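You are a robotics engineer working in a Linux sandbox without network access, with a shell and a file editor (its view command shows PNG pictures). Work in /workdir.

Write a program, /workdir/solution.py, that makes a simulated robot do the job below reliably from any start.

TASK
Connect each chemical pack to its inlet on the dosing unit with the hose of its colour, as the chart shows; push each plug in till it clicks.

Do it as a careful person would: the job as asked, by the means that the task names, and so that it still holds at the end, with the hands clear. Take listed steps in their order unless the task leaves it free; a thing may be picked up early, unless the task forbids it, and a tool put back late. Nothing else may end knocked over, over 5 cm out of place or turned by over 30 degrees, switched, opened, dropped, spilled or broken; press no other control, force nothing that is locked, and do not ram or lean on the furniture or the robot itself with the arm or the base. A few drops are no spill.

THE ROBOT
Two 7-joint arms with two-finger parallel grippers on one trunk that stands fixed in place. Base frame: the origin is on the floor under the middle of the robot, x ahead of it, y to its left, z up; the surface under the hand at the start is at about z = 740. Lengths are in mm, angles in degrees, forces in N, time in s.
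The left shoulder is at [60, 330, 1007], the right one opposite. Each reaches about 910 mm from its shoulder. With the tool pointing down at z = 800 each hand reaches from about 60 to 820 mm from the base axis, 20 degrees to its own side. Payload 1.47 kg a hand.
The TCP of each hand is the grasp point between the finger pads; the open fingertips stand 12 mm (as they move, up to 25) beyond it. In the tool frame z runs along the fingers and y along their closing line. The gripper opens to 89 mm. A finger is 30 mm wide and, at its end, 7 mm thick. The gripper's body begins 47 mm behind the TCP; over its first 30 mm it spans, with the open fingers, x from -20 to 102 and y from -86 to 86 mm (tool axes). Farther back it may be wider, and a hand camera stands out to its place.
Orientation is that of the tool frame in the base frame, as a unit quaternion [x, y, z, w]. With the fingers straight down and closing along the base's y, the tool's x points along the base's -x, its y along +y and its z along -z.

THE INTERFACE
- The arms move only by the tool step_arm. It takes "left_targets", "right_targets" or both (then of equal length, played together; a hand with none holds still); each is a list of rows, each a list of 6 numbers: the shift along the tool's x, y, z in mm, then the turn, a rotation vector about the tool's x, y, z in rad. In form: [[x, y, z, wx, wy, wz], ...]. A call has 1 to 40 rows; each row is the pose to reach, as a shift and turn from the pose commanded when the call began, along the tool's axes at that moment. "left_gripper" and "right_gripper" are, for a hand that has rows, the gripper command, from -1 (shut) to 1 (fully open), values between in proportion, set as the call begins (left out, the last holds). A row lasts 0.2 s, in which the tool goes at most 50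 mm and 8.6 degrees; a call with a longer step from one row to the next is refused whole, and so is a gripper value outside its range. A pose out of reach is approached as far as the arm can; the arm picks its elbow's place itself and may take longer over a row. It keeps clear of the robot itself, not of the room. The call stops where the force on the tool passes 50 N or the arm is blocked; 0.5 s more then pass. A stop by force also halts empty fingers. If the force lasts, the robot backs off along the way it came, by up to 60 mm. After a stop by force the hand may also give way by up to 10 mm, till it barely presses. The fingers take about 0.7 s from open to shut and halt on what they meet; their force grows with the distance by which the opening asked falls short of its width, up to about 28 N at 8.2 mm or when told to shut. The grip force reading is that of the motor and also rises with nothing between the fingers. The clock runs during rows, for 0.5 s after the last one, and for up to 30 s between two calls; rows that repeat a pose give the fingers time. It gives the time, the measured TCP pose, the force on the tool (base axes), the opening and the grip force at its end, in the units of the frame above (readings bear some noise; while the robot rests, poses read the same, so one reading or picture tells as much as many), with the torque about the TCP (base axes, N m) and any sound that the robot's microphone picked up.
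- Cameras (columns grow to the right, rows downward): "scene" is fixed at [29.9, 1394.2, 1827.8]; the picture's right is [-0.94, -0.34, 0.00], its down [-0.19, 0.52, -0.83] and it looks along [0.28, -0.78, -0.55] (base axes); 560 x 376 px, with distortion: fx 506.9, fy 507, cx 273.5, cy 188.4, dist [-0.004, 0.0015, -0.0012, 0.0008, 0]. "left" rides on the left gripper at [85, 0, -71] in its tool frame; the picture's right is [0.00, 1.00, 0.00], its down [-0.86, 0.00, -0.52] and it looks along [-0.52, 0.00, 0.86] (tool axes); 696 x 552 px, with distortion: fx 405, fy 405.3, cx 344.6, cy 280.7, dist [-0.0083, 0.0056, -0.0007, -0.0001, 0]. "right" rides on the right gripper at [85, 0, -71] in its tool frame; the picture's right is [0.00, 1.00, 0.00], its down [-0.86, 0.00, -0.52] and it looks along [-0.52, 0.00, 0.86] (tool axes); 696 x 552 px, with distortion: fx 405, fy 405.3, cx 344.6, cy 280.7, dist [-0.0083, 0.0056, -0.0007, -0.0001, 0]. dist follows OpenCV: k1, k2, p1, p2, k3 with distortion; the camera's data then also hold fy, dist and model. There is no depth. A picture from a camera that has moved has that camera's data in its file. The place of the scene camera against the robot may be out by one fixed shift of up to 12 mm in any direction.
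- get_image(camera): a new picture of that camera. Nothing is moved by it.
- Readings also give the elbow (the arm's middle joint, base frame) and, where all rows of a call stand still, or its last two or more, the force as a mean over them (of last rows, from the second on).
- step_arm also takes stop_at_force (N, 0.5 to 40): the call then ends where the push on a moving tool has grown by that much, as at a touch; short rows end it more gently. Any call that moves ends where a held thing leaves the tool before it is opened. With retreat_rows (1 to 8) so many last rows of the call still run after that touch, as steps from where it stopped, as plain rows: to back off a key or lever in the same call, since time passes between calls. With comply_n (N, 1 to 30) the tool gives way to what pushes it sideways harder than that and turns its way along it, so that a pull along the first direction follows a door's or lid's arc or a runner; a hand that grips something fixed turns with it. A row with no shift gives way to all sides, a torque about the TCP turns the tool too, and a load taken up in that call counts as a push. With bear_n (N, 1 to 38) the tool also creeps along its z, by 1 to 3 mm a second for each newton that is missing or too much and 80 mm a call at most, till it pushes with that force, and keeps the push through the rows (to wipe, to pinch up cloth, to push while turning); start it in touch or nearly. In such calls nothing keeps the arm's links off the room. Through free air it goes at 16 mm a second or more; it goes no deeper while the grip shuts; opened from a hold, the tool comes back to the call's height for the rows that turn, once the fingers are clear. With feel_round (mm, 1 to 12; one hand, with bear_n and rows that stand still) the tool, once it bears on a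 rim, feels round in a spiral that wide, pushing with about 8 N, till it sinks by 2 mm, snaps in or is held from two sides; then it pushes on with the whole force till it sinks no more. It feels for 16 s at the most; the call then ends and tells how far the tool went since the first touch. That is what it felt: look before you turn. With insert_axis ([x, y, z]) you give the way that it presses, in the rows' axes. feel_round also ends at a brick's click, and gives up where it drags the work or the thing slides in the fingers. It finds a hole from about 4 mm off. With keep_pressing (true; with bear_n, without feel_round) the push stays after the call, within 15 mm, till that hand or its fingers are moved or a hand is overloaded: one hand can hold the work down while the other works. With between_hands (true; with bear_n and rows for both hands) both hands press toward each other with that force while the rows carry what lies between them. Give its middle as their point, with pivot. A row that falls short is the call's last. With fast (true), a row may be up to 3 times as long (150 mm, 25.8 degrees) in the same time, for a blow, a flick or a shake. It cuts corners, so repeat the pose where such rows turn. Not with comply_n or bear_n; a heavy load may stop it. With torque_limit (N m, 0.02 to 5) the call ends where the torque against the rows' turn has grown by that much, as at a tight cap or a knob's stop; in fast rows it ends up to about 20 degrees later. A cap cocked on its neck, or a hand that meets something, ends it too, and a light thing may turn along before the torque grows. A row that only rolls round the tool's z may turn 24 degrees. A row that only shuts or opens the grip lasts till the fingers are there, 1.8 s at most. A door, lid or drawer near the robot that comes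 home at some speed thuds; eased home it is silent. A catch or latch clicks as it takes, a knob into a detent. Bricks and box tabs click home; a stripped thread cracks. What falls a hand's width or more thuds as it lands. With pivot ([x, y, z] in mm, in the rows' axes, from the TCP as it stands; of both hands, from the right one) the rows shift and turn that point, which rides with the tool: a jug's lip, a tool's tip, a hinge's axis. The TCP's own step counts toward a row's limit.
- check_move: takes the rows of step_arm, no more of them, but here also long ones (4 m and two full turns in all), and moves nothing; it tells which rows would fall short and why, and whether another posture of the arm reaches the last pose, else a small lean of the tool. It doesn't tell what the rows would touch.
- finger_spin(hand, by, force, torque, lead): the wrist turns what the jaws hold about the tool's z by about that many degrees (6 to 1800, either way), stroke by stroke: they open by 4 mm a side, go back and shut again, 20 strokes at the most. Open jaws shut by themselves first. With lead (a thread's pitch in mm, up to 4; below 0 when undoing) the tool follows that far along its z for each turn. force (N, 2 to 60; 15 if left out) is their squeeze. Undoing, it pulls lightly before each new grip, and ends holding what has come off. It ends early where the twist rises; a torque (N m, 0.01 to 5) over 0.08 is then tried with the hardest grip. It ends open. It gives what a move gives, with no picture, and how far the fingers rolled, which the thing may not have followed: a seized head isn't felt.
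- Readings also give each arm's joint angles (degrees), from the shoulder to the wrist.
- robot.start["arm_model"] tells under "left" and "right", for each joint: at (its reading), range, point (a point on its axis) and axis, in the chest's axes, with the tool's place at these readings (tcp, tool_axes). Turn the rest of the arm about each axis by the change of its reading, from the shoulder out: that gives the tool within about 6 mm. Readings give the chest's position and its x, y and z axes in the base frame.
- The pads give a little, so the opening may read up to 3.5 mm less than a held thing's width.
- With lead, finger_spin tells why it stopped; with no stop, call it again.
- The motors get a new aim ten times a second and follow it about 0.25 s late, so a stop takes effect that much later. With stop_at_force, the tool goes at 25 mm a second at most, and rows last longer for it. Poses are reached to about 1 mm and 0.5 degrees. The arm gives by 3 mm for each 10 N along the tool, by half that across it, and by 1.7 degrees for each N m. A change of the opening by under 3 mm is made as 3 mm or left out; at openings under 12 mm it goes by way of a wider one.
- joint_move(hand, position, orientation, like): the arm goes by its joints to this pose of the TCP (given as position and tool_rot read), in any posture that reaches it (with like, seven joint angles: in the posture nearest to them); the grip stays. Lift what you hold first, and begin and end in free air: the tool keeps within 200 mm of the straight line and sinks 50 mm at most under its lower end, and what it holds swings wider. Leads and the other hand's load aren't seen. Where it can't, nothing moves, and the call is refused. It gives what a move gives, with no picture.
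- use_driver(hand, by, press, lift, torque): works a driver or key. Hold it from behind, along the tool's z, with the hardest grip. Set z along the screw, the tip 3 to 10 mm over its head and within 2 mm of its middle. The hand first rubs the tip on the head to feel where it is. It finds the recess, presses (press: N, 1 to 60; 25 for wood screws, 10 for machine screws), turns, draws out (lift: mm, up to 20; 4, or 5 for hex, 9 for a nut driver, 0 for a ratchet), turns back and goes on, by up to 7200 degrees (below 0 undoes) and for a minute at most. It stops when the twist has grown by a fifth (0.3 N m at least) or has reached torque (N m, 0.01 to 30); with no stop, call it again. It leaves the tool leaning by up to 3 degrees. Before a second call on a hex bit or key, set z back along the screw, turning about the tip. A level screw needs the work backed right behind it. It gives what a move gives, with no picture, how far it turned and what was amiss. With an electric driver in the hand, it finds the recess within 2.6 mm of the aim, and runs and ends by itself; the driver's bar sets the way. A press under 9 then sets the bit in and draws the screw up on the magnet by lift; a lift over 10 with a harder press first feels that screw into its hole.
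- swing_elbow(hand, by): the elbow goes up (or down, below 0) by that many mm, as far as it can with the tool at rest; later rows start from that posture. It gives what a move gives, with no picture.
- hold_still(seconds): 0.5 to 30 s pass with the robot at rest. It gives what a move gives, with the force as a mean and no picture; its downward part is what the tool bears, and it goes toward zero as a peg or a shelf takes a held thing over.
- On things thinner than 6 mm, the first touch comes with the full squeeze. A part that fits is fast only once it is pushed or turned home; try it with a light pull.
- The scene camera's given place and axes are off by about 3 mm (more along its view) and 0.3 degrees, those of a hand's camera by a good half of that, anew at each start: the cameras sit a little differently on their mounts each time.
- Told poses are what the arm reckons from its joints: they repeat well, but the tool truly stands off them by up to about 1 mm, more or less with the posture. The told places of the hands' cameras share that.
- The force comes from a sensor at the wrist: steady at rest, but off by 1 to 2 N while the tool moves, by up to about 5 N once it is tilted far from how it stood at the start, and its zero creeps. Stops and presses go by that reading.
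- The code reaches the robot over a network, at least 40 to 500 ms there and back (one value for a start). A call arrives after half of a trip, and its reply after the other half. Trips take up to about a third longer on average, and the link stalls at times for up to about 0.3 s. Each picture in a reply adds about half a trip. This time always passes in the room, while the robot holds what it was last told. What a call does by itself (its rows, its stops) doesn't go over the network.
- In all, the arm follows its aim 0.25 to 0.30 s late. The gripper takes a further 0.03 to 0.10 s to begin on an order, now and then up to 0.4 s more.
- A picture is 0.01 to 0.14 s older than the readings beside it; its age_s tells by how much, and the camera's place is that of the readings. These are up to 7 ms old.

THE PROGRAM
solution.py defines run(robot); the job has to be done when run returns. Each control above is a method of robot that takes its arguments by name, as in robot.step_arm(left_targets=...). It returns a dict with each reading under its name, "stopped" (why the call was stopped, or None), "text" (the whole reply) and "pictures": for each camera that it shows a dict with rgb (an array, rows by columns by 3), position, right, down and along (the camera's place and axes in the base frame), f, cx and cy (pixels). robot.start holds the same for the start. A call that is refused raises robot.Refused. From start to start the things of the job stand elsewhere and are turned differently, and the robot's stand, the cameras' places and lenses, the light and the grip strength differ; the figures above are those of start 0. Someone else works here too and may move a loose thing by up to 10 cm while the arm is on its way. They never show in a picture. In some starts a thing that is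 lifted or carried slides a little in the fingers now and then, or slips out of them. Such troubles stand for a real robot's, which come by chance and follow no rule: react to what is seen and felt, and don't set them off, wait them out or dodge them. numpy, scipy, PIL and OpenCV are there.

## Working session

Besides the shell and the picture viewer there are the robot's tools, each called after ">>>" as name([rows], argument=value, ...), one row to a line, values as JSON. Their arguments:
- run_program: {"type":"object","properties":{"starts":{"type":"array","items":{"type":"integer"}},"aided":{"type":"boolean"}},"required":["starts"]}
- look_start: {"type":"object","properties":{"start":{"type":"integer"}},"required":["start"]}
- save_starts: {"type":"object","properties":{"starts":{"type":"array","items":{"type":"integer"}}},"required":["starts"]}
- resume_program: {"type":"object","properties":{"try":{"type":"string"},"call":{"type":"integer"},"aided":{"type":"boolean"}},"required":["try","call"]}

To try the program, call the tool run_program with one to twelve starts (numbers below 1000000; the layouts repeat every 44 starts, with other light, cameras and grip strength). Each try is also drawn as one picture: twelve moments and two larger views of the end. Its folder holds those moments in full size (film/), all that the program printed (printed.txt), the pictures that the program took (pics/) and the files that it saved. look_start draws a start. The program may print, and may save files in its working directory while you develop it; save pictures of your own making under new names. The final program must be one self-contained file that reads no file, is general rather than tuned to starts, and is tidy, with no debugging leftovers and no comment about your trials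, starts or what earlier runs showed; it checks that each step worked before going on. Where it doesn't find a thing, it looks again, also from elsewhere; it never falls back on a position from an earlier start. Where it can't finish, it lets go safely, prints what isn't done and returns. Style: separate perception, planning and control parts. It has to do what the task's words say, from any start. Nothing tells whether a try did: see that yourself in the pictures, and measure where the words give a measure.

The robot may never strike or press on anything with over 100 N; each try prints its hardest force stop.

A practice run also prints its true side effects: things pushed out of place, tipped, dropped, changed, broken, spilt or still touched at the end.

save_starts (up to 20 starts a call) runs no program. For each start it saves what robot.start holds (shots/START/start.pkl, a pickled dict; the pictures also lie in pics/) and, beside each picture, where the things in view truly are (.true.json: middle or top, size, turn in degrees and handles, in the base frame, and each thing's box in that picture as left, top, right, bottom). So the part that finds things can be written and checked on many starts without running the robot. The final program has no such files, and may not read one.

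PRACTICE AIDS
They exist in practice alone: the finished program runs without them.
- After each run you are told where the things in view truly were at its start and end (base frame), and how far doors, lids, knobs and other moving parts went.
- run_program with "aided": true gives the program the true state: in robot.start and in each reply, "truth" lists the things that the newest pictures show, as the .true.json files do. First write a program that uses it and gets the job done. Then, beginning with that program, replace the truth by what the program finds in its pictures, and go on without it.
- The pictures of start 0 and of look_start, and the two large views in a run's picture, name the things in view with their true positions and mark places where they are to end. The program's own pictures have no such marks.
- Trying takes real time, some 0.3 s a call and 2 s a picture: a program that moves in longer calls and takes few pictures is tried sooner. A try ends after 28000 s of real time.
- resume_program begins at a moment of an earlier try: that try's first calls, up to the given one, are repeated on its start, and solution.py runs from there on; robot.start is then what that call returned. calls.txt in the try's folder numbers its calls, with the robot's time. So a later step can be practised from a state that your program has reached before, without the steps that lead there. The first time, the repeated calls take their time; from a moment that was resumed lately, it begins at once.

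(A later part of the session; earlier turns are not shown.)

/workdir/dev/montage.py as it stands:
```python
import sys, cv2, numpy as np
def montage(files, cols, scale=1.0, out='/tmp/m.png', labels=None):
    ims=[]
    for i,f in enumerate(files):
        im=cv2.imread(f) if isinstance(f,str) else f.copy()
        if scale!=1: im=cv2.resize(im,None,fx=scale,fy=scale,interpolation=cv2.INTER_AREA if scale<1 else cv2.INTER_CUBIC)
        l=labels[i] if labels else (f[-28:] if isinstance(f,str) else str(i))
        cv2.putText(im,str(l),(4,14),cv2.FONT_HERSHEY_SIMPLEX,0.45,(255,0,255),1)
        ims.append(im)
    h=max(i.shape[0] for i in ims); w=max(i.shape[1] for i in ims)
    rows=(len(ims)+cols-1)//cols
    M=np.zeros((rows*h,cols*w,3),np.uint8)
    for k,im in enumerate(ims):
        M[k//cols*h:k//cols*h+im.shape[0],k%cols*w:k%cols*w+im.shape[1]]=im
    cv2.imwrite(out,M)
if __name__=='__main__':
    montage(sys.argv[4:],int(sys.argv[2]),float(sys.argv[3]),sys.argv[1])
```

```bash
cd /workdir; cat src/c_planning.py src/d_control.py
```

```text
# ======================================================================================
# Planning
# ======================================================================================

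PLUGGING_TILT = 24.0        # keeps the gripper's body off the station while the barrel is pushed home
FINGER_SETBACK = 2.0        # of the fingers' front corners behind the barrel's front
HOVER = 60.0                # from where a grasp is approached
CARRY_HEIGHT = 88.0         # of a carried plug over the table
TABLE_DEPTH = 285.0         # how far in front of the station things can be taken from the table


@dataclass
class Socket:
    """The pose has its origin in the mouth and its x leading in."""
    colour: str
    kind: str
    pose: Pose
    state: str = "empty"        # then "entered" and "clicked"

    @property
    def radius(self):
        return PACK_DISC_R if self.kind == "pack" else INLET_DISC_R

    @property
    def seat(self):
        """The pose of a plug that is home."""
        return self.pose.slid([-BARREL_HALF, 0.0, 0.0])


@dataclass
class Station:
    frame: Pose
    sockets: list

    def free_sockets(self, colour):
        return [s for s in self.sockets if s.colour == colour and s.state == "empty"]

    def pose(self, back, side, height, tilt, yaw=0.0):
        """A tool pose so far in front of the station, to its left and over the table."""
        return self.frame @ Pose(np.array([-back, side, height], float), tool_axes(yaw, tilt))

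    def boxes(self):
        """What the gripper has to keep off, as lower and upper corners in the station's frame."""
        ys = [self.frame.local(s.pose.p)[1] for s in self.sockets]
        boxes = [([0, min(ys) - PACK_HALF_WIDTH, 0], [STATION_DEPTH, max(ys) + PACK_HALF_WIDTH, STATION_HEIGHT]),
                 ([CHART_BEHIND - 20, min(ys), 0], [STATION_DEPTH, max(ys), 600])]
        for socket, y in zip(self.sockets, ys):
            if socket.kind == "pack":
                boxes.append(([-RAIL_OUT, y - PACK_HALF_WIDTH, 0], [0, y + PACK_HALF_WIDTH, RAIL_HEIGHT]))
            else:
                boxes.append(([-PUMP_OUT, y - PUMP_R, PUMP_HEIGHT - PUMP_R], [0, y + PUMP_R, PUMP_HEIGHT + PUMP_R]))
            if socket.state != "empty":
                z = self.frame.local(socket.pose.p)[2]
                boxes.append(([-2 * BARREL_HALF - COLLAR - 6, y - BARREL_R, z - BARREL_R], [0, y + BARREL_R, z + BARREL_R]))
        return np.array(boxes, float)

    def clearance(self, tool, opening):
        return box_distance(self.frame.local(tool.apply(gripper_points(opening))), self.boxes())

    def backed_off(self, tool, opening, margin):
        """The tool pose, drawn away from the station till it is clear by the margin."""
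        while (lack := margin - self.clearance(tool, opening)) > 0:
            tool = tool.shifted(-self.frame.R[:, 0] * max(lack, 2.0))
        return tool


def box_distance(points, boxes):
    """The least distance of points from boxes; below 0 inside."""
    beyond = np.maximum(boxes[:, None, 0] - points, points - boxes[:, None, 1])
    return float((np.linalg.norm(np.maximum(beyond, 0), axis=-1) + np.minimum(beyond.max(-1), 0)).min())


@lru_cache
def gripper_points(opening):
    """Points along the outer edges of the gripper, its camera and the wrist, in the tool frame."""
    pad, knuckle = opening / 2 + PAD_THICK, 51.0 + 0.46 * opening
    edges = [[(x * PAD_HALF, pad, FINGER_END), (x * PAD_HALF, pad + 6, 17), (x * PAD_HALF, pad + 7, -5),
              (x * PAD_HALF, knuckle - 5, -30), (x * PAD_HALF, knuckle, -42), (x * 20, knuckle - 3, -55),
              (x * 30, 53, -80), (x * 30, 53, -150), (x * 32, 32, -180), (x * 32, 32, -300)] for x in (1, -1)]
    edges += [[(-20, 0, -47), (-20, 50, -47)], [(-56, 0, -78), (-56, 28, -78), (-56, 28, -120), (-45, 0, -180), (-45, 0, -300)],
              [(30, 25, -47), (96, 14, -62), (108, 14, -87), (45, 0, -180), (45, 0, -300)], [(0, 45, -180), (0, 45, -300)]]
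    points = np.vstack([np.linspace(a, b, 2 + int(np.linalg.norm(np.subtract(a, b)) / 10))
                        for edge in edges for a, b in zip(edge, edge[1:])])
    return np.vstack([points, points * [1, -1, 1]])


# --------------------------------------------------------------------------- reach and routes

def wrist_yaw(hand, yaw):
    """The yaw as the wrist of this hand winds it: from -60 to 300 towards the hand's own side."""
    side = HANDS[hand]
    return side * ((side * yaw + 60.0) % 360.0 - 60.0)


def strain(hand, tool):
    """How awkward a tool pose is for an arm: 0 where it is easy, infinite out of its range."""
    side = HANDS[hand]
    yaw, across = side * wrist_yaw(hand, tool_angles(tool.R)[0]), -side * tool.p[1]
    if not -35.0 < yaw < 250.0 or across > 260.0:
        return np.inf
    return max(-yaw, 0.0) / 5.0 + max(yaw - 150.0, 0.0) / 20.0 + max(across, 0.0) / 100.0


def route(hand, start, goal, station=None, opening=FULL_OPENING):
    """Waypoints from one pose to another that wind the wrist the way it can go and keep off the station."""
    angles = np.array([tool_angles(start.R), tool_angles(goal.R)])
    angles[:, 0] = wrist_yaw(hand, angles[:, 0])
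    length = max(np.linalg.norm(goal.p - start.p), 5.0 * np.abs(angles[1] - angles[0]).max())
    shares = np.linspace(0.0, 1.0, 2 + int(length / 36.0))
    poses = [Pose(start.p + s * (goal.p - start.p), tool_axes(*(angles[0] + s * (angles[1] - angles[0])))) for s in shares]
    if station is not None:
        first, last = station.clearance(start, opening), station.clearance(goal, opening)
        poses = [station.backed_off(pose, opening, min(20.0, first + 0.2 * s * length, last + 0.2 * (1 - s) * length) - 0.5)
                 for s, pose in zip(shares, poses)]
    return poses[1:-1] + [goal]


def parking(hand):
    return Pose(np.array([330.0, 420.0 * HANDS[hand], 1100.0]), tool_axes(40.0 * HANDS[hand], 0.0))


# --------------------------------------------------------------------------- grasps

@dataclass
class Scene:
    """The loose plugs, and pictures of the table round them."""
    plugs: list
    shots: list


@dataclass
class Grasp:
    """A way to take hold: "plug" is fit to push the plug home, "shift" only to move it, "drag" takes its hose."""
    kind: str
    hand: str
    tool: Pose
    opening: float
    cost: float

    @property
    def hover(self):
        return self.tool.shifted(HOVER * UP) if self.kind == "plug" else self.tool.slid([0.0, 0.0, -HOVER])


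def level(pose):
    """The same axis, without roll."""
    along = pose.R[:, 0]
    return Pose(pose.p, axis_frame(heading(along), np.degrees(np.arcsin(along[2]))))


def plugging_tool(plug_pose):
    """The tool pose that holds a barrel deep between the pads and leaves its front free."""
    axes = tool_axes(0.0, PLUGGING_TILT)
    front, rear = axes @ [-PAD_HALF, 0.0, FINGER_END], axes @ [PAD_HALF, 0.0, FINGER_END]
    return level(plug_pose) @ Pose(np.array([BARREL_HALF - FINGER_SETBACK - front[0], 0.0, 1.0 - BARREL_R - rear[2]]), axes)


def lowest_point(tool, opening):
    return float(tool.apply(gripper_points(opening))[:, 2].min() - TABLE)


def pinching_tool(thing, opening, roll, floor):
    """Fingers square across a thing, reaching as far past its axis as stays over the floor; and how far that is."""
    tool = thing @ Pose(np.zeros(3), tool_axes(0.0, 0.0, roll))
    tool = tool.slid([0.0, 0.0, 7.0 - FINGER_END])
    short = max(floor - lowest_point(tool, opening), 0.0) / -tool.R[2, 2]
    return tool.slid([0.0, 0.0, -short]), 7.0 - short


def finger_clutter(scene, tool, opening, colour, width):
    """Whether a hose lies where the fingers come down and shut, and whether one hangs in their way."""
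    ys = np.arange(width / 2 + 1.5, opening / 2 + PAD_THICK + 1.0, 1.5)
    soles = grid(np.arange(-PAD_HALF, PAD_HALF + 1, 2.0), np.r_[ys, -ys], [FINGER_END]).reshape(-1, 3)
    beside, points = np.abs(soles[:, 1]) > width / 2 + 5.0, tool.apply(soles)
    others = [name for name in COLOURS if name != colour]
    low = points[:, 2] < TABLE + 2 * HOSE_R
    floor = np.c_[points[:, :2], np.full(len(points), TABLE + HOSE_R)]
    lying = ((shows(scene.shots, floor, others) | shows(scene.shots, floor, [colour]) & beside) & low).sum()
    span = tool.apply(grid(np.arange(-PAD_HALF, PAD_HALF + 1, 3.0), np.arange(-ys[-1], ys[-1], 3.0), [FINGER_END]).reshape(-1, 3))
    heights = np.arange(15.0, 56.0, 3.0) if len(scene.shots) > 2 else [2 * BARREL_R]
    span = np.vstack([np.c_[span[:, :2], np.full(len(span), TABLE + height)] for height in heights])
    span = span[np.abs(tool.local(span)[:, 1]) < (np.inf if len(scene.shots) > 2 else width / 2)]
    return lying > 2, shows(scene.shots, span, others).sum() > 4


def is_clear(station, scene, tool, opening, own=None):
    """Whether the gripper is off the station and off the other loose plugs."""
    points = tool.apply(gripper_points(opening))
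    plug_box = np.array([[[-BARREL_HALF - 2, -BARREL_R, -BARREL_R], [TIP[0], BARREL_R, BARREL_R]]])
    return station.clearance(tool, opening) > 2.0 and all(
        box_distance(plug.pose.local(points), plug_box) > 1.5 for plug in scene.plugs if plug is not own)


def plug_grasps(station, scene, plug, socket):
    """The ways to take hold of a plug's barrel, with what each costs."""
    grasps = []
    opening = 2 * BARREL_R + 6.0
    tool = plugging_tool(plug.pose)
    sunk = max(0.7 - lowest_point(tool, opening), 0.0)
    tool = tool.shifted(sunk * UP)
    if sunk < 2.5 and is_clear(station, scene, tool, opening, plug) and station.clearance(tool.shifted(HOVER * UP), opening) > 2.0:
        if not any(finger_clutter(scene, tool, opening, plug.colour, 2 * BARREL_R)):
            grasps += [Grasp("plug", hand, tool, opening, strain(hand, tool) + strain(hand, plugging_tool(socket.seat)))
                       for hand in HANDS]
    opening = 2 * BARREL_R + 5.0
    for flip, roll, floor in itertools.product((0.0, 180.0), (0, 10, -10, 18, -18, 25, -25, 31, -31), (0.6, 2 * HOSE_R + 0.8)):
        tool, depth = pinching_tool(level(plug.pose) @ Pose(np.zeros(3), axis_frame(flip)), opening, roll, floor)
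        if depth > -1.0 and is_clear(station, scene, tool, opening, plug):
            lying, hanging = finger_clutter(scene, tool, opening, plug.colour, 2 * BARREL_R)
            cost = 10.0 + (7.0 - depth) / 3.0 + abs(roll) / 20.0 + flip / 90.0 + 30.0 * lying + 12.0 * hanging
            grasps += [Grasp("shift", hand, tool, opening, cost + strain(hand, tool)) for hand in HANDS]
    return [grasp for grasp in grasps if np.isfinite(grasp.cost)]


def hose_grasps(station, scene, stretches, colour, target):
    """The ways to take hold of a hose so as to draw its end at the target along."""
    grasps, opening = [], 2 * HOSE_R + 12.0
    for stretch in sorted(stretches, key=lambda s: np.linalg.norm(s.p - target)):
        distance, back = np.linalg.norm(stretch.p - target), -station.frame.local(stretch.p)[0]
        if distance < 45.0 or back > TABLE_DEPTH - 20.0 or len(grasps) > 8:
            continue
        for flip, roll in itertools.product((0.0, 180.0), (0, 7, -7)):
            tool, _ = pinching_tool(stretch @ Pose(np.zeros(3), axis_frame(flip)), opening, roll, 0.4)
            if is_clear(station, scene, tool, opening) and not any(finger_clutter(scene, tool, opening, colour, 2 * HOSE_R)):
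                cost = 25.0 + distance / 30.0 + abs(roll) / 4.0
                grasps += [Grasp("drag", hand, tool, opening, cost + strain(hand, tool))
                           for hand in HANDS if np.isfinite(strain(hand, tool))]
    return grasps


# --------------------------------------------------------------------------- what goes where

def socket_for(station, scene, plug):
    """The end of a hose that lies towards its pack goes to the pack, the other to the inlet."""
    free = station.free_sockets(plug.colour)
    if len(free) < 2:
        return free[0] if free else None
    pack, inlet = sorted(free, key=lambda s: s.kind != "pack")
    mates = [p.pose.p for p in scene.plugs if p.colour == plug.colour and p is not plug]
    return pack if (plug.pose.p - (mates[0] if mates else inlet.pose.p)) @ (pack.pose.p - inlet.pose.p) > 0 else inlet


def free_place(station, scene, plug, socket, hand):
    """Where to lay a plug down so that it can be taken for plugging; None if there is no such place."""
    here, side = station.frame.local(plug.pose.p), HANDS[hand]
    yaw = wrist_yaw(hand, heading(plug.pose.R[:, 0]))
    yaws = side * np.unique(np.clip(side * yaw + np.arange(-60.0, 31.0, 15.0), 15.0, 120.0))
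    places = grid(np.arange(-TABLE_DEPTH + 50.0, -70.0, 8.0), here[1] + np.arange(-160.0, 161.0, 8.0), [BARREL_R]).reshape(-1, 3)
    places = station.frame.apply(places[np.abs(places[:, 1]) < max(abs(here[1]), 430.0)])
    for tied in (s for s in station.sockets if s.colour == plug.colour and s.state != "empty"):
        places = places[np.linalg.norm(places - tied.pose.p, axis=1) < 0.85 * HOSE_LENGTH]
    room = grid(np.arange(-34.0, 39.0, 4.0), np.arange(-32.0, 33.0, 4.0), [HOSE_R - BARREL_R]).reshape(-1, 3)
    others = [name for name in COLOURS if name != plug.colour]
    options = []
    for new_yaw in yaws:
        points = places[:, None] + room @ axis_frame(new_yaw).T
        far_from_here = np.linalg.norm(points - plug.pose.p, axis=-1) > 110.0
        taken = shows(scene.shots, points, others) | shows(scene.shots, points, [plug.colour]) & far_from_here
        inner = (np.abs(room[:, :2]) < 25.0).all(1)
        costs = (np.linalg.norm(places - plug.pose.p, axis=1) / 20.0 + abs(new_yaw - yaw) / 20.0
                 + taken.sum(1) / 6.0 + 2.0 * taken[:, inner].sum(1))
        options += [(cost, Pose(place, axis_frame(new_yaw))) for cost, place in zip(costs, places)]
    for _, place in sorted(options, key=lambda option: option[0]):
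        tool = plugging_tool(place)
        reachable = min(strain(h, tool) + strain(h, plugging_tool(socket.seat)) for h in HANDS) < 6.0
        if reachable and strain(hand, tool) < 6.0 and station.clearance(tool, 2 * BARREL_R + 6.0) > 14.0:
            return place
    return None


def drag_shift(station, grip, target):
    """How to move a pinched hose so that its end at the target comes out onto the open table."""
    here = station.frame.local(grip)
    there = here + 70.0 * unit((here - station.frame.local(target)) * [1, 1, 0])
    there[0] = np.clip(there[0] + np.clip(-TABLE_DEPTH / 2 - station.frame.local(target)[0], -80.0, 80.0), -TABLE_DEPTH + 50.0, -90.0)
    there[1] = np.clip(there[1], -430.0, 430.0)
    return station.frame.R @ (there - here)


# ======================================================================================
# Control
# ======================================================================================

class Arms:
    """Moves, readings and pictures. Every move is reckoned from where the tool is read to be."""

    def __init__(self, robot):
        self.robot = robot
        self.now = dict(robot.start)
        self.camera_errors = dict.fromkeys(HANDS)
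        self.clicks = 0

    def call(self, control, **arguments):
        try:
            reply = getattr(self.robot, control)(**arguments)
        except self.robot.Refused as refusal:
            raise Trouble(f"{control} was refused: {refusal}") from None
        self.clicks += any(word in str(reply.get("heard")) for word in ("snap", "click"))
        self.now.update(reply)
        return reply

    def pose(self, hand):
        return Pose(np.array(self.now[hand + "_position"], float), Rotation.from_quat(self.now[hand + "_tool_rot"]).as_matrix())

    def force(self, hand):
        return np.array(self.now[hand + "_wrist_force"], float)

    def opening(self, hand):
        return float(self.now[hand + "_opening"])

    def joints(self, hand):
        return np.array(self.now[hand + "_joint angles"], float)

    def picture(self, hand):
        return self.call("get_image", camera=hand)["pictures"][hand]

    def look(self, hand):
        return Shot(self.picture(hand), self.camera_errors[hand])

    def play(self, paths, openings=None, step=45.0, **options):
        """Lead the hands through their waypoints together; False if a force or a block stopped them."""
        tracks = {}
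        for hand, path in paths.items():
            track = tracks[hand] = [self.pose(hand)]
            for waypoint in path:
                start = track[-1]
                distance, angle = start.gap(waypoint)
                count = max(int(np.ceil(max(distance / step, angle / 7.8))), 1)
                track += [start.towards(waypoint, k / count) for k in range(1, count + 1)]
        total = max(len(track) for track in tracks.values())
        for first in range(1, total, 20):
            arguments = {f"{hand}_gripper": 2.0 * min(o, FULL_OPENING) / FULL_OPENING - 1.0 for hand, o in (openings or {}).items()}
            for hand, track in tracks.items():
                if self.pose(hand).gap(track[min(first, len(track)) - 1])[0] > 4.0:
                    raise Trouble(f"the {hand} arm fell short")
                steps = [self.pose(hand).inverse() @ track[min(k, len(track) - 1)] for k in range(first, min(first + 20, total))]
                arguments[hand + "_targets"] = [[*map(float, s.p), *map(float, Rotation.from_matrix(s.R).as_rotvec())] for s in steps]
            if self.call("step_arm", **arguments, **options)["stopped"]:
                return False
        return True

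    def travel(self, paths, openings=None, **options):
        """Play a move through free air and see that it arrived."""
        if not self.play(paths, openings, **options):
            raise Trouble("a move through the air was stopped")
        for hand, path in paths.items():
            distance, angle = self.pose(hand).gap(path[-1])
            if distance > 6.0 or angle > 3.0:
                raise Trouble(f"the {hand} arm fell short")

    def settle(self, hand, goal):
        """Take out what is left of the way to a pose that has nearly been reached."""
        for _ in range(3):
            distance, angle = self.pose(hand).gap(goal)
            if distance < 0.3 and angle < 0.5:
                return
            self.travel({hand: [goal]})

    def nudge(self, hand, by, **options):
        """Shift the aim of a hand that may be pressing on something."""
        return self.play({hand: [self.pose(hand).shifted(by)] * 2}, **options)

    def grip(self, hand, opening):
        """Set the fingers and return the opening that they come to."""
        self.play({hand: [self.pose(hand)] * 3}, {hand: opening})
        return self.opening(hand)

    def repose(self, hand, goal, like):
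        """Go to a pose by the joints, into the posture nearest to the given one."""
        self.call("joint_move", hand=hand, position=[float(v) for v in goal.p], like=[float(v) for v in like],
                  orientation=[float(v) for v in Rotation.from_matrix(goal.R).as_quat()])

    def descend(self, hand, goal):
        """Go to a pose among things, gently at the end; return how far short of it a touch stopped the hand."""
        start = self.pose(hand)
        near = goal.towards(start, min(6.0 / max(start.gap(goal)[0], 1e-6), 1.0))
        if self.play({hand: [near]}, step=5.0, stop_at_force=4.0):
            if self.play({hand: [goal]}, step=1.2, stop_at_force=3.0):
                return 0.0 if self.pose(hand).gap(goal)[0] < 1.0 else self.pose(hand).gap(goal)[0]
        return self.pose(hand).gap(goal)[0]

    def feel_in(self, hand, axis):
        """Feel round with the tip of a held plug till it sinks into the hole."""
        self.play({hand: [self.pose(hand)] * 2}, bear_n=9.0, feel_round=5.0,
                  insert_axis=[float(v) for v in axis @ self.pose(hand).R])

    def press_home(self, hand, axis, free):
        """Push along an axis in small steps, giving way sideways, till it clicks; then take the load off.

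        free is the force reading out of touch. Returns whether the click was heard.
        """
        clicks = self.clicks
        for _ in range(16):
            load = self.force(hand) - free
            push = -load @ axis
            if self.clicks > clicks or push > 32.0:
                break
            sideways = np.clip(0.12 * (load + push * axis), -0.8, 0.8)
            if not self.nudge(hand, 2.2 * axis + sideways + (0.4 * UP if push > 4.0 else 0.0)):
                break
        self.unload(hand, free)
        return self.clicks > clicks

    def unload(self, hand, free):
        for _ in range(4):
            load = self.force(hand) - free
            if np.linalg.norm(load) < 3.5:
                return
            self.nudge(hand, 0.25 * load)
```

```bash
cd /workdir; cat src/e_job.py
```

```text
# ======================================================================================
# The job
# ======================================================================================

MOST_STEPS = 45


def other_hand(hand):
    return "right" if hand == "left" else "left"


class Job:
    def __init__(self, robot):
        self.arms = Arms(robot)
        self.station = None
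        self.postures = {hand: self.arms.joints(hand) for hand in HANDS}
        self.setbacks = []          # (kind of grasp, place) of the steps that went wrong

    # ----------------------------------------------------------------------- moving about

    def move(self, goals, openings=None, **options):
        """Take hands through the air to their goals."""
        widths = {hand: round(max(self.arms.opening(hand), (openings or {}).get(hand, 0.0))) for hand in goals}
        paths = {hand: route(hand, self.arms.pose(hand), goal, self.station, widths[hand]) for hand, goal in goals.items()}
        self.arms.travel(paths, openings, **options)

    def take_turn(self, hand, goal, opening=None):
        """Bring one hand to a pose, with the other out of its way."""
        idle = other_hand(hand)
        if self.arms.pose(idle).gap(parking(idle))[0] > 20.0:
            self.move({idle: parking(idle)})
        self.move({hand: goal}, None if opening is None else {hand: opening})

    def rise(self, hand):
        """Go up over everything on the table, and unwind the arm if it has crept into an odd posture."""
        tool = self.arms.pose(hand)
        if tool.p[2] < 1000.0:
            high = Pose(np.r_[tool.p[:2], 1030.0], tool.R)
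            path = route(hand, tool, self.station.backed_off(high, FULL_OPENING, 30.0) if self.station else high, self.station, 30)
            self.arms.play({hand: path})

    def unwind(self, hand):
        self.rise(hand)
        home = Pose(np.array([350.0, 230.0 * HANDS[hand], 1120.0]), tool_axes(0.0, 0.0))
        self.arms.repose(hand, home, self.postures[hand])

    # ----------------------------------------------------------------------- the survey

    def find_packs(self):
        """Find the packs' sockets, and on the way how each hand's camera sits."""
        pictures = {hand: [self.arms.now["pictures"][hand]] for hand in HANDS}
        tools = {hand: self.arms.pose(hand) for hand in HANDS}
        views = [(330, 150, 1000, 24), (340, 290, 980, 24), (300, 220, 1060, 15), (330, 370, 1000, 28), (380, 130, 1040, 12)]
        for count, (x, y, z, tilt) in enumerate(views, 1):
            self.move({hand: Pose(np.array([x, side * y, z], float), tool_axes(side * max(y - 250, 0) / 4, tilt))
                       for hand, side in HANDS.items()}, dict.fromkeys(HANDS, FULL_OPENING))
            for hand in HANDS:
                pictures[hand].append(self.arms.picture(hand))
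            if count < 2:
                continue
            for hand in HANDS:
                self.arms.camera_errors[hand] = camera_error([Shot(p) for p in pictures[hand]], tools[hand])
            packs = locate_packs([Shot(p, self.arms.camera_errors[hand]) for hand in HANDS for p in pictures[hand][1:]])
            if len(packs) == len(COLOURS) and (all(self.arms.camera_errors.values()) or count == len(views)):
                return packs
        raise Trouble("the packs were not all found")

    def survey(self):
        """Find all sockets, and from the chart the inlet of each colour."""
        packs = self.find_packs()
        frame = station_frame(packs.values())
        self.station = Station(frame, [Socket(colour, "pack", Pose(p, frame.R)) for colour, p in packs.items()])
        out = np.abs(frame.local(list(packs.values()))[:, 1]).mean()
        shots = []
        for side_step in (30.0, -80.0):
            self.move({hand: self.station.pose(110.0, side * (out + side_step), 105.0, 30.0, side * 10.0) for hand, side in HANDS.items()})
            shots += [self.arms.look(hand) for hand in HANDS]
        for colour, point in packs.items():
            near = [shot for shot in shots if abs(frame.local(shot.camera.p)[1] - frame.local(point)[1]) < 200.0]
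            found = locate_socket(near, Pose(point, frame.R), PACK_DISC_R)
            packs[colour] = point if found is None else found
        frame = station_frame(packs.values())
        self.station = Station(frame, [Socket(colour, "pack", Pose(p, frame.R)) for colour, p in packs.items()])
        self.rise("right")
        shots = []
        for attempt, (back, side, height) in enumerate(((115.0, 50.0, 100.0), (150.0, 30.0, 115.0), (90.0, 70.0, 95.0))):
            for sign in (1.0, -1.0):
                self.take_turn("left", self.station.pose(back, sign * side, height, 32.0))
                shots.append(self.arms.look("left"))
            self.rise("left")
            self.take_turn("left", self.station.pose(120.0 - 20.0 * attempt, 15.0 * attempt, 380.0 - 15.0 * attempt, 52.0))
            chart = chart_numbers(self.arms.look("left"), frame)
            inlets = [Pose(p, frame.R) for p in locate_inlets(shots, frame, packs)]
            match = read_chart(chart, [inlet_number(shots, inlet) for inlet in inlets])
            if match:
                self.station.sockets += [Socket(colour, "inlet", inlets[index]) for colour, index in match.items()]
                return
        raise Trouble("the chart could not be matched to the inlets")

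    # ----------------------------------------------------------------------- finding the next step

    def loose(self, plugs, shot):
        """Those of the plugs found in a picture that are not in a socket."""
        seats = [s for s in self.station.sockets if s.state != "empty"]
        return [plug for plug in plugs if self.station.free_sockets(plug.colour) and all(
            s.colour != plug.colour or np.linalg.norm(shot.project(s.seat.p) - shot.project(plug.pose.p)) * shot.pixel_size(s.seat.p) > 16.0
            for s in seats)]

    def table_span(self, middle, half_depth=None, half_width=400.0):
        x, y, _ = self.station.frame.local(middle)
        xs = np.arange(-TABLE_DEPTH - 130.0, 0.0) if half_depth is None else np.arange(x - half_depth, min(x + half_depth, 0.0))
        return self.station.frame, xs, np.arange(y - half_width, y + half_width)

    def look_over(self, again=0):
        """See the whole table from above; each time that it is asked again, from elsewhere."""
        back, side = ((130.0, 230.0), (170.0, 300.0), (100.0, 160.0))[again % 3]
        for hand in HANDS:
            self.rise(hand)
        goals = {hand: self.station.pose(back, sign * side, 330.0, -15.0, sign * 8.0) for hand, sign in HANDS.items()}
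        for hand in HANDS:
            if np.abs(self.arms.joints(hand) - self.postures[hand])[[0, 2]].max() > 45.0:
                self.unwind(hand)
        self.move(goals, dict.fromkeys(HANDS, FULL_OPENING))
        shots = [self.arms.look(hand) for hand in HANDS]
        plugs = distinct([plug for shot in shots for plug in self.loose(find_plugs(shot, *self.table_span(shot.camera.p)), shot)])
        kept = []
        for plug in plugs:
            if sum(k.colour == plug.colour for k in kept) < len(self.station.free_sockets(plug.colour)):
                kept.append(plug)
        return Scene(kept, shots)

    def penalty(self, grasp):
        """What speaks against a grasp because the like of it went wrong there before."""
        return sum((14.0 if kind == grasp.kind else 4.0 * (grasp.kind != "drag"))
                   for kind, place in self.setbacks if np.linalg.norm((place - grasp.tool.p)[:2]) < 25.0)

    def best(self, grasps):
        return min(grasps, key=lambda grasp: grasp.cost + self.penalty(grasp), default=None)

    def choose(self, scene):
        """The next step, as its grasp, the colour, and the plug or the place of the hose's end; or None."""
        steps = []
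        for colour in COLOURS:
            plugs = [plug for plug in scene.plugs if plug.colour == colour]
            hard = []
            for plug in plugs:
                socket, back = socket_for(self.station, scene, plug), -self.station.frame.local(plug.pose.p)[0]
                grasp = self.best(plug_grasps(self.station, scene, plug, socket)) if back < TABLE_DEPTH else None
                cost = grasp.cost + self.penalty(grasp) if grasp else np.inf
                hemmed_in = self.station.clearance(plugging_tool(plug.pose), 24) < 2.0
                if grasp:
                    order = back / 150.0 - 25.0 * hemmed_in + 3.0 * (socket.kind == "pack" and len(plugs) == 2)
                    steps.append((cost + order, grasp, colour, plug))
                if cost > 25.0:
                    hard.append((plug.pose.p, -25.0 * hemmed_in))
            unseen = len(plugs) < len(self.station.free_sockets(colour))
            if hard or unseen:
                stretches = [s for shot in scene.shots for s in hose_stretches(shot, *self.table_span(shot.camera.p, half_width=260.0), colour)]
                if unseen and stretches:
                    hard.append((self.hidden_end(colour, plugs, stretches), 15.0))
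                for target, order in hard:
                    grasp = self.best(hose_grasps(self.station, scene, stretches, colour, target))
                    if grasp:
                        steps.append((grasp.cost + self.penalty(grasp) + order, grasp, colour, target))
        return min(steps, key=lambda step: step[0])[1:] if steps else None

    def hidden_end(self, colour, plugs, stretches):
        """Where a hose is last seen, going away from its known end."""
        known = [plug.pose.p for plug in plugs] + [s.pose.p for s in self.station.sockets if s.colour == colour and s.state != "empty"]
        points = np.array([s.p for s in stretches])
        points = np.vstack([known[:1] or points[:1], points])
        apart = np.linalg.norm(points[:, None] - points, axis=-1)
        along = shortest_path(minimum_spanning_tree(apart + 1e-3), directed=False, indices=0)
        return points[np.argmax(along)]

    # ----------------------------------------------------------------------- taking hold

    def inspect(self, scene, plug, grasp):
        """Look at a plug from close by, in two views; return it as it is now, and the grasp that suits it."""
        hand, socket = grasp.hand, socket_for(self.station, scene, plug)
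        for _ in range(3):
            over = Pose(plug.pose.p + 125.0 * UP, tool_axes(tool_angles(grasp.tool.R)[0], -12.0))
            over = self.station.backed_off(over.slid([-25.0, 0.0, 0.0]).shifted(-30.0 * self.station.frame.R[:, 0]), 30, 15.0)
            self.take_turn(hand, over, grasp.opening)
            top = self.arms.look(hand)
            seen = self.loose(find_plugs(top, *self.table_span(plug.pose.p, 140.0, 140.0)), top)
            found = min((p for p in seen if p.colour == plug.colour), key=lambda p: p.pose.gap(plug.pose)[0], default=None)
            if found is None:
                raise Trouble(f"the {plug.colour} plug is no longer in sight")
            distance, angle = found.pose.gap(plug.pose)
            if distance > 25.0 or angle > 40.0:
                raise Moved()
            plug, scene = found, Scene(seen, [top])
            grasp = self.best(g for g in plug_grasps(self.station, scene, plug, socket) if g.hand == hand) or grasp
            self.move({hand: grasp.hover})
            scene.shots.append(self.arms.look(hand))
            fitted = fit_plug(scene.shots, plug.colour, plug.pose, ON_THE_TABLE)
            if fitted.quality < 0.5:
                continue
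            plug.pose = fitted.pose
            final = self.best(g for g in plug_grasps(self.station, scene, plug, socket) if g.hand == hand)
            if final is None or final.cost > 35.0:
                raise Trouble(f"the {plug.colour} plug is hemmed in")
            return plug, final
        raise Trouble(f"the {plug.colour} plug was not made out")

    def take(self, grasp, width):
        """Come down round a thing of this width and shut the fingers on it."""
        hand = grasp.hand
        self.move({hand: grasp.hover}, {hand: grasp.opening})
        self.arms.settle(hand, grasp.hover)
        short = self.arms.descend(hand, grasp.tool)
        if short > 2.5:
            raise Trouble("the fingers came down on something")
        if short > 0.0:
            self.arms.nudge(hand, 0.5 * UP)
        opening = self.arms.grip(hand, 0.0)
        if not width - 3.0 < opening < width + 1.2:
            raise Trouble(f"the fingers shut to {opening:.1f} mm, not on {width:.0f}")

    def check_hold(self, hand, width):
        if not width - 3.5 < self.arms.opening(hand) < width + 2.0:
            raise Trouble("the hold was lost")

    def let_go(self, hand, opening):
        self.arms.grip(hand, opening)
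        self.arms.play({hand: [self.arms.pose(hand).slid([0.0, 0.0, -HOVER])]}, step=12.0)

    def lay_down(self, hand):
        """Set whatever a hand holds on the table, well off the station, and draw back."""
        tool = self.arms.pose(hand)
        if self.arms.opening(hand) < 23.0 and tool.p[2] < 1000.0:
            if self.arms.opening(hand) > 2.0 and lowest_point(tool, 18) > 12.0:
                tool = self.station.backed_off(tool, 30, 20.0)
                back = -self.station.frame.local(tool.p)[0]
                tool = tool.shifted(-max(130.0 - back, 0.0) * self.station.frame.R[:, 0])
                self.arms.play({hand: [tool]}, step=5.0, stop_at_force=12.0)
                tool = self.arms.pose(hand)
                self.arms.descend(hand, tool.shifted((3.0 - lowest_point(tool, 18)) * UP))
            self.arms.grip(hand, 28.0)
        if tool.p[2] < TABLE + 100.0:
            self.arms.play({hand: [self.arms.pose(hand).slid([0.0, 0.0, -HOVER])]}, step=12.0)

    # ----------------------------------------------------------------------- the steps

    def shift_plug(self, scene, plug, grasp, socket):
        """Move a plug to where it can be taken for plugging."""
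        hand = grasp.hand
        place = free_place(self.station, scene, plug, socket, hand)
        if place is None:
            raise Trouble(f"there is no room to lay the {plug.colour} plug down")
        self.take(grasp, 2 * BARREL_R)
        held = level(plug.pose).inverse() @ self.arms.pose(hand)
        turned = axis_frame(0.0, 0.0, -tool_angles(held.R)[2] * np.sign(-held.R[0, 0]))
        down = place @ Pose(np.zeros(3), turned) @ held
        down = down.shifted(max(0.8 - lowest_point(down, 24), 0.8) * UP)
        up = self.arms.pose(hand).slid([0.0, 0.0, -28.0])
        self.arms.travel({hand: [up] + route(hand, up, down.shifted(28.0 * UP), self.station, 24)}, step=5.0, stop_at_force=10.0)
        self.check_hold(hand, 2 * BARREL_R)
        self.arms.descend(hand, down)
        self.let_go(hand, 28.0)

    def drag_hose(self, colour, grasp, target):
        """Draw a plug that cannot be taken where it is along by its hose."""
        hand = grasp.hand
        middle = np.r_[grasp.tool.apply([0.0, 0.0, FINGER_END])[:2], TABLE + HOSE_R]
        over = Pose(middle + 110.0 * UP, tool_axes(tool_angles(grasp.tool.R)[0], -12.0)).slid([-25.0, 0.0, 0.0])
        self.take_turn(hand, self.station.backed_off(over, 30, 15.0), grasp.opening)
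        top = self.arms.look(hand)
        span = self.table_span(middle, 60.0, 60.0)
        scene = Scene(self.loose(find_plugs(top, *span), top), [top])
        stretches = [s for s in hose_stretches(top, *span, colour) if np.linalg.norm(s.p - middle) < 35.0]
        grasp = self.best(g for g in hose_grasps(self.station, scene, stretches, colour, target) if g.hand == hand)
        if grasp is None:
            raise Trouble(f"the {colour} hose cannot be pinched there")
        self.take(grasp, 2 * HOSE_R)
        up = self.arms.pose(hand).shifted(22.0 * UP)
        there = self.station.backed_off(up.shifted(drag_shift(self.station, up.p, target)), 30, 10.0)
        self.arms.play({hand: [up, there]}, step=5.0, stop_at_force=6.0)
        self.arms.descend(hand, self.arms.pose(hand).shifted(-14.0 * UP))
        self.let_go(hand, 22.0)

    def sight(self, hand, held, socket):
        """From in front of a socket, see how the plug sits in the fingers and where the hole is."""
        for back, drop in ((60.0, 6.0), (80.0, 12.0), (45.0, 8.0)):
            view = socket.pose.slid([-back, 0.0, -drop] - TIP) @ held.inverse()
            self.move({hand: view}, step=10.0)
            self.check_hold(hand, 2 * BARREL_R)
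            shot, tool = self.arms.look(hand), self.arms.pose(hand)
            plug = fit_plug([shot], socket.colour, tool @ held, IN_THE_FINGERS)
            hole = find_socket(shot, socket.pose, socket.radius, 9.0)
            if plug.quality > 0.55 and hole is not None:
                socket.pose = Pose(hole, socket.pose.R)
                return self.squared(tool.inverse() @ plug.pose)
        raise Trouble(f"the {socket.colour} plug and its {socket.kind} were not made out together")

    @staticmethod
    def squared(held):
        """A plug's pose in the tool frame, as the flat pads have to hold it."""
        along = unit(held.R[:, 0] * [1, 0, 1])
        return Pose(held.p * [1, 0, 1], np.column_stack([along, [0, 1, 0], np.cross(along, [0, 1, 0])]))

    def connect(self, plug, grasp, socket):
        """Take a plug, carry it to its socket and push it in."""
        hand = grasp.hand
        self.take(grasp, 2 * BARREL_R)
        tool = self.arms.pose(hand)
        held = self.squared(tool.inverse() @ plug.pose)
        up = tool.shifted((TABLE + CARRY_HEIGHT - plug.pose.p[2]) * UP)
        front = socket.pose.slid([-75.0, 0.0, TABLE + CARRY_HEIGHT - socket.pose.p[2]] - TIP) @ held.inverse()
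        self.arms.travel({hand: [up] + route(hand, up, front, self.station, 18)}, step=20.0, stop_at_force=12.0)
        for attempt in range(3):
            held = self.sight(hand, held, socket)
            if self.insert(hand, held, socket, feel=attempt > 0):
                return
        raise Trouble(f"the {socket.colour} plug did not go into its {socket.kind}")

    def insert(self, hand, held, socket, feel):
        """Put a held plug into a socket and press it home; False if it found no way in."""
        axis = socket.pose.R[:, 0]
        seated = socket.seat @ held.inverse()
        if self.station.clearance(seated, 18) < -1.0 or (seated.inverse() @ plugging_tool(socket.seat)).p[2] < -8.0:
            raise Trouble(f"the {socket.colour} plug has slid in the fingers")
        mouth = seated.shifted(-(SPIGOT + 3.0) * axis)
        self.arms.travel({hand: [mouth.shifted(-12.0 * axis), mouth]}, step=8.0)
        self.arms.settle(hand, mouth)
        self.check_hold(hand, 2 * BARREL_R)
        free, clicks = self.arms.force(hand), self.arms.clicks

        def depth():
            return socket.pose.local((self.arms.pose(hand) @ held).apply(TIP))[0]

        self.arms.play({hand: [mouth.shifted(13.0 * axis)]}, step=1.5, stop_at_force=6.0)
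        if depth() < 5.5 and feel:
            self.arms.feel_in(hand, axis)
        if depth() < 5.5:
            self.arms.travel({hand: [self.arms.pose(hand).shifted(-20.0 * axis)]}, step=5.0)
            return False
        self.arms.press_home(hand, axis, free)
        socket.state = "clicked" if self.arms.clicks > clicks else "entered"
        self.let_go(hand, 28.0)
        return True

    def check_socket(self, socket):
        """Look whether a socket holds its plug; return the hand that looked, and the plug or None."""
        hand = min(HANDS, key=lambda h: strain(h, plugging_tool(socket.seat)))
        for side in (0.0, 25.0):
            view = self.station.backed_off(plugging_tool(socket.seat).shifted([0.0, side, 70.0]), 28, 15.0)
            self.take_turn(hand, view, 28.0)
            shot = self.arms.look(hand)
            plug = max((fit_plug([shot], socket.colour, socket.seat.slid([-out, 0.0, 0.0]), IN_THE_SOCKET) for out in (0.0, 5.0)),
                       key=lambda p: p.quality)
            if plug.quality > 0.4:
                return hand, plug
        return hand, None

    def press_again(self, socket):
        """Take a fresh hold of a plug that is in its socket but has not clicked, and push."""
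        hand, plug = self.check_socket(socket)
        socket.state = "empty"
        if plug is None:
            return
        try:
            self.take(Grasp("plug", hand, plugging_tool(plug.pose.slid([-1.5, 0.0, 0.0])), 26.0, 0.0), 2 * BARREL_R)
            clicked = self.arms.press_home(hand, socket.pose.R[:, 0], self.arms.force(hand))
        finally:
            self.let_go(hand, 28.0)
            socket.state = "entered"
        if clicked or socket.seat.local(plug.pose.p)[0] > -1.2:
            socket.state = "clicked"

    def check_all(self):
        """Look along the station and note every plug that is not home."""
        for hand, side in HANDS.items():
            own = [s for s in self.station.sockets if side * self.station.frame.local(s.pose.p)[1] > 0]
            for kind in ("pack", "inlet"):
                group = [s for s in own if s.kind == kind and s.state == "clicked"]
                if not group:
                    continue
                middle = np.mean([self.station.frame.local(s.pose.p)[1] for s in group])
                self.take_turn(hand, self.station.pose(75.0, middle, 165.0, 8.0, side * 8.0), FULL_OPENING)
                shot = self.arms.look(hand)
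                for socket in group:
                    plug = fit_plug([shot], socket.colour, socket.seat, IN_THE_SOCKET)
                    if plug.quality < 0.4 or socket.seat.local(plug.pose.p)[0] < -3.0:
                        socket.state = "entered"
            self.rise(hand)

    def next_step(self, again):
        """Do one step towards the end; False if none was found."""
        for socket in self.station.sockets:
            if socket.state == "entered" and self.penalty(Grasp("press", "", socket.pose, 0.0, 0.0)) < 40.0:
                self.setbacks.append(("press", socket.pose.p))
                self.press_again(socket)
                return True
        scene = self.look_over(again)
        step = self.choose(scene)
        if step is None:
            return False
        grasp, colour, target = step
        try:
            if grasp.kind == "drag":
                self.setbacks.append((grasp.kind, grasp.tool.p))
                self.drag_hose(colour, grasp, target)
                return True
            socket = socket_for(self.station, scene, target)
            plug, grasp = self.inspect(scene, target, grasp)
            if grasp.kind == "plug":
                self.connect(plug, grasp, socket)
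            else:
                self.setbacks.append((grasp.kind, grasp.tool.p))
                self.shift_plug(scene, plug, grasp, socket)
        except Moved:
            pass
        except Trouble:
            self.setbacks.append((grasp.kind, grasp.tool.p))
            raise
        return True

    def make_safe(self):
        for hand in HANDS:
            with suppress(Trouble):
                if self.station:
                    self.lay_down(hand)
            with suppress(Trouble):
                self.rise(hand)

    def done(self):
        return self.station is not None and sum(s.state == "clicked" for s in self.station.sockets) == 2 * len(COLOURS)

    def work(self):
        self.survey()
        idle = 0
        for _ in range(MOST_STEPS):
            try:
                if self.done():
                    self.check_all()
                    if self.done():
                        return
                idle = 0 if self.next_step(idle) else idle + 1
                if idle > 3:
                    return
            except Trouble as trouble:
                print("Trying anew:", trouble)
                self.make_safe()
                if "fell short" in str(trouble):
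                    for hand in HANDS:
                        with suppress(Trouble):
                            self.unwind(hand)


def run(robot):
    job = Job(robot)
    try:
        job.work()
    except Trouble as trouble:
        print("Stopped:", trouble)
    job.make_safe()
    if job.done():
        print("All four hoses are connected; all eight plugs clicked.")
    elif job.station is None or len(job.station.sockets) < 2 * len(COLOURS):
        print("Not done: no hose is connected.")
    else:
        print("Not done:", ", ".join(f"the {s.colour} hose at its {s.kind}" for s in job.station.sockets if s.state != "clicked"))
```

```bash
cd /workdir; cat dev/debug.py dev/lib.py dev/show.sh build.sh; ls dev runs shots
```

```text
# ---- development hooks (not in the final program)
import pickle as _pk, time as _time, traceback as _tb, builtins as _bi
_LOG = open("log.txt", "w"); _T0 = _time.time(); _STATE = {"n": 0, "pic": 0}
def _fmt(v):
    if isinstance(v, Pose): return "P(%s|%s)" % (" ".join("%.1f" % x for x in v.p), " ".join("%.1f" % x for x in (tool_angles(v.R) if v.R[2, 2] < 0 else Rotation.from_matrix(v.R).as_euler("ZYX", degrees=True))))
    if isinstance(v, Plug): return "Plug(%s %s q%.2f)" % (v.colour, _fmt(v.pose), v.quality)
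    if isinstance(v, Grasp): return "Grasp(%s %s %s c%.1f)" % (v.kind, v.hand, _fmt(v.tool), v.cost)
    if isinstance(v, Socket): return "%s-%s@%s" % (v.colour, v.kind, _fmt(v.pose.p))
    if isinstance(v, Scene): return "Scene(%s)" % " ".join("%s:%.0f,%.0f/%.0f" % (p.colour[0], p.pose.p[0], p.pose.p[1], heading(p.pose.R[:, 0])) for p in v.plugs)
    if isinstance(v, np.ndarray): return "[" + " ".join("%.1f" % x for x in v.ravel()[:8]) + "]"
    if isinstance(v, float): return "%.2f" % v
    if isinstance(v, (list, tuple)): return "(" + ", ".join(_fmt(x) for x in v[:9]) + ")"
    if isinstance(v, dict): return "{" + ", ".join("%s:%s" % (k, _fmt(x)) for k, x in v.items()) + "}"
    if isinstance(v, (Job, Arms, Shot, Station)): return ""
    return str(v)
def _log(*a):
    _LOG.write("#%d %s\n" % (_STATE["n"], " ".join(_fmt(x) for x in a))); _LOG.flush()
def _wrap(owner, name, args=True, result=True):
    f = owner[name] if isinstance(owner, dict) else getattr(owner, name)
    def g(*a, **k):
        if args: _log(">", name, [x for x in a if not isinstance(x, (Job, Arms, Scene, Shot, Station))])
        r = f(*a, **k)
        if result: _log("<", name, r)
        return r
    if isinstance(owner, dict): owner[name] = g
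    else: setattr(owner, name, g)
for _n in ("look_over", "choose", "inspect", "sight", "check_socket", "find_packs"): _wrap(Job, _n, args=False)
for _n in ("connect", "shift_plug", "drag_hose", "press_again", "check_all", "unwind"): _wrap(Job, _n, result=False)
for _n in ("insert",): _wrap(Job, _n)
for _n in ("descend", "press_home"): _wrap(Arms, _n, args=False)
for _n in ("free_place", "read_chart", "camera_error"): _wrap(globals(), _n, args=False)
_fit = fit_plug
def fit_plug(shots, colour, guess, spread, **k):
    r = _fit(shots, colour, guess, spread, **k)
    if spread is not ROUGHLY_FLAT:
        d = guess.inverse() @ r.pose
        _log("fit", {ON_THE_TABLE: "table", IN_THE_FINGERS: "hand", IN_THE_SOCKET: "socket"}.get(spread), [s.tag for s in shots], r, "delta", d)
    return r
_fs = find_socket
def find_socket(shot, face, radius, search):
    r = _fs(shot, face, radius, search)
    if search > 8: _log("hole", shot.tag, None if r is None else r - face.p)
    return r
_init = Shot.__init__
def _shot_init(self, picture, error=None):
    _init(self, picture, error); self.tag = picture.get("tag", -1)
Shot.__init__ = _shot_init
_tinit = Trouble.__init__
def _trouble(self, *a):
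    _tinit(self, *a); _log("TROUBLE", *a)
Trouble.__init__ = _trouble
_call = Arms.call
def _traced(self, control, **a):
    r = _call(self, control, **a); _STATE["n"] += 1
    if control == "get_image":
        p = r["pictures"][a["camera"]]; p["tag"] = _STATE["n"]
        if not globals().get("REPLAY"): cv2.imwrite("p%03d.png" % _STATE["n"], p["rgb"][..., ::-1])
    else:
        for h in HANDS:
            if h + "_targets" in a or a.get("hand") == h:
                _log("   .", h[0], len(a.get(h + "_targets", [])), self.pose(h), "F", self.force(h), "o%.1f" % self.opening(h), "J", " ".join("%.0f" % j for j in self.joints(h)), "t%.0f/%.0f" % (r["t"], _time.time() - _T0), r["stopped"] or "", r.get("heard") or "")
    if not globals().get("REPLAY"):
        with open("replies.pkl", "ab") as f:
            _pk.dump((control, a, {k: ({c: {q: w for q, w in p.items() if q != "rgb"} for c, p in v.items()} if k == "pictures" else v) for k, v in r.items()}), f)
    return r
Arms.call = _traced
_run = run
def run(robot):
    if not globals().get("REPLAY"): _pk.dump(robot.start, open("start.pkl", "wb"))
    try: _run(robot)
    except Exception:
        _log(_tb.format_exc()); print(_tb.format_exc()[-700:])
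    _log("END"); print("calls", _STATE["n"], "real %.0f s" % (_time.time() - _T0))
import sys, glob, pickle, json, time
sys.path.insert(0,'/workdir/dev')
for _f in sorted(glob.glob('/workdir/src/*.py')): exec(compile(open(_f).read(),_f,'exec'))
from montage import montage
S12=[0,1,2,5,6,7,9,15,20,21,26,28]
def tool_of(r,h): return Pose(np.array(r[h+'_position'],float),Rotation.from_quat(r[h+'_tool_rot']).as_matrix())
def ld(s,n): return pickle.load(open(f'/workdir/runs/008_start{s}/{n}.pkl','rb'))
def calib(s):
    out={}
    for h in HANDS:
        ps=[ld(s,f'{n}_{h[0]}') for n in('w','n0','n1','o')]
        out[h]=camera_error([Shot(p[0]) for p in ps],tool_of(ps[0][1],h))
    return out
def draw_fit(shot,plug,half=None,out=280,show='rgb'):
    c=shot.project(plug.pose.p); size=shot.pixel_size(plug.pose.p); half=half or 34/size; k=out/(2*half)
    M=np.array([[k,0,-k*(c[0]-half)],[0,k,-k*(c[1]-half)]])
    src=shot.rgb[...,::-1] if show=='rgb' else cv2.cvtColor((shot.colours[plug.colour]*255).astype(np.uint8),cv2.COLOR_GRAY2BGR)
    im=cv2.warpAffine(np.ascontiguousarray(src),M,(out,out),flags=cv2.INTER_CUBIC)
    if show=='rgb': im=np.clip(255*(im/255.)**0.75,0,255).astype(np.uint8)
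    pts,_=plug_outline(shot,plug.pose)
    extra=[[x,y,0] for x,y in((29,3.75),(29,-3.75),(-23,3.6),(-23,-3.6))]
    for uv in shot.project(plug.pose.apply(np.vstack([pts,extra]))): cv2.circle(im,tuple(np.round((M@np.r_[uv,1])*4).astype(int).tolist()),4,(255,0,255),-1,shift=2)
    return im
class Run:
    def __init__(s,name):
        s.d='/workdir/runs/'+name; s.R=[None]
        with open(s.d+'/replies.pkl','rb') as f:
            while True:
                try: s.R.append(pickle.load(f))
                except EOFError: break
        s.start=pickle.load(open(s.d+'/start.pkl','rb'))
        s.err={}
        for h in HANDS:
            ns=[n for n in range(1,7) if s.R[n][0]=='get_image' and s.R[n][1]['camera']==h]
            s.err[h]=camera_error([Shot(s.start['pictures'][h])]+[Shot(s.pic(n)) for n in ns],tool_of(s.start,h))
    def hand(s,n): return s.R[n][1]['camera']
    def pic(s,n):
        p=dict(s.R[n][2]['pictures'][s.hand(n)]); p['rgb']=cv2.imread(s.d+'/p%03d.png'%n)[...,::-1].copy(); return p
    def shot(s,n): return Shot(s.pic(n),s.err[s.hand(n)])
    def tool(s,n,h=None):
        h=h or s.hand(n)
        while h+'_position' not in s.R[n][2]: n-=1
        return tool_of(s.R[n][2],h)
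    def lines(s,key): return [l for l in open(s.d+'/log.txt') if key in l]
NOMINAL=plugging_tool(Pose(np.zeros(3),np.eye(3))).inverse()
#!/bin/bash
# show.sh run from to
awk -v a=$2 -v b=$3 '{n=substr($1,2)+0; if(n>=a&&n<=b) print}' /workdir/runs/$1/log.txt | sed 's/stopped in row/STOP/; s/ ([a-z]* hand): the force on the tool changed by as much as was asked.*comm[^;]*//; s/ J [-0-9 ]* t/ t/' | cut -c1-${4:-150}
#!/bin/bash
# build.sh [final]
cd /workdir; if [ "$1" = final ]; then cat src/*.py > solution.py; else cat src/*.py dev/debug.py > solution.py; fi
python3 -m py_compile solution.py && wc -l solution.py
dev:
base.py
debug.py
e1.py
e2.py
e3.py
e4.py
e5.py
geo.py
lib.py
montage.py
show.sh
truth.py

runs:
003_start5
004_start3
005_start3
006_start3
007_start3
008_start0
008_start1
008_start15
008_start2
008_start20
008_start21
008_start26
008_start28
008_start5
008_start6
008_start7
008_start9
009_start6
009_start9

shots:
0
1
10
11
12
13
14
15
16
17
18
19
2
20
21
22
23
24
25
26
27
28
29
3
4
5
6
7
8
9
```

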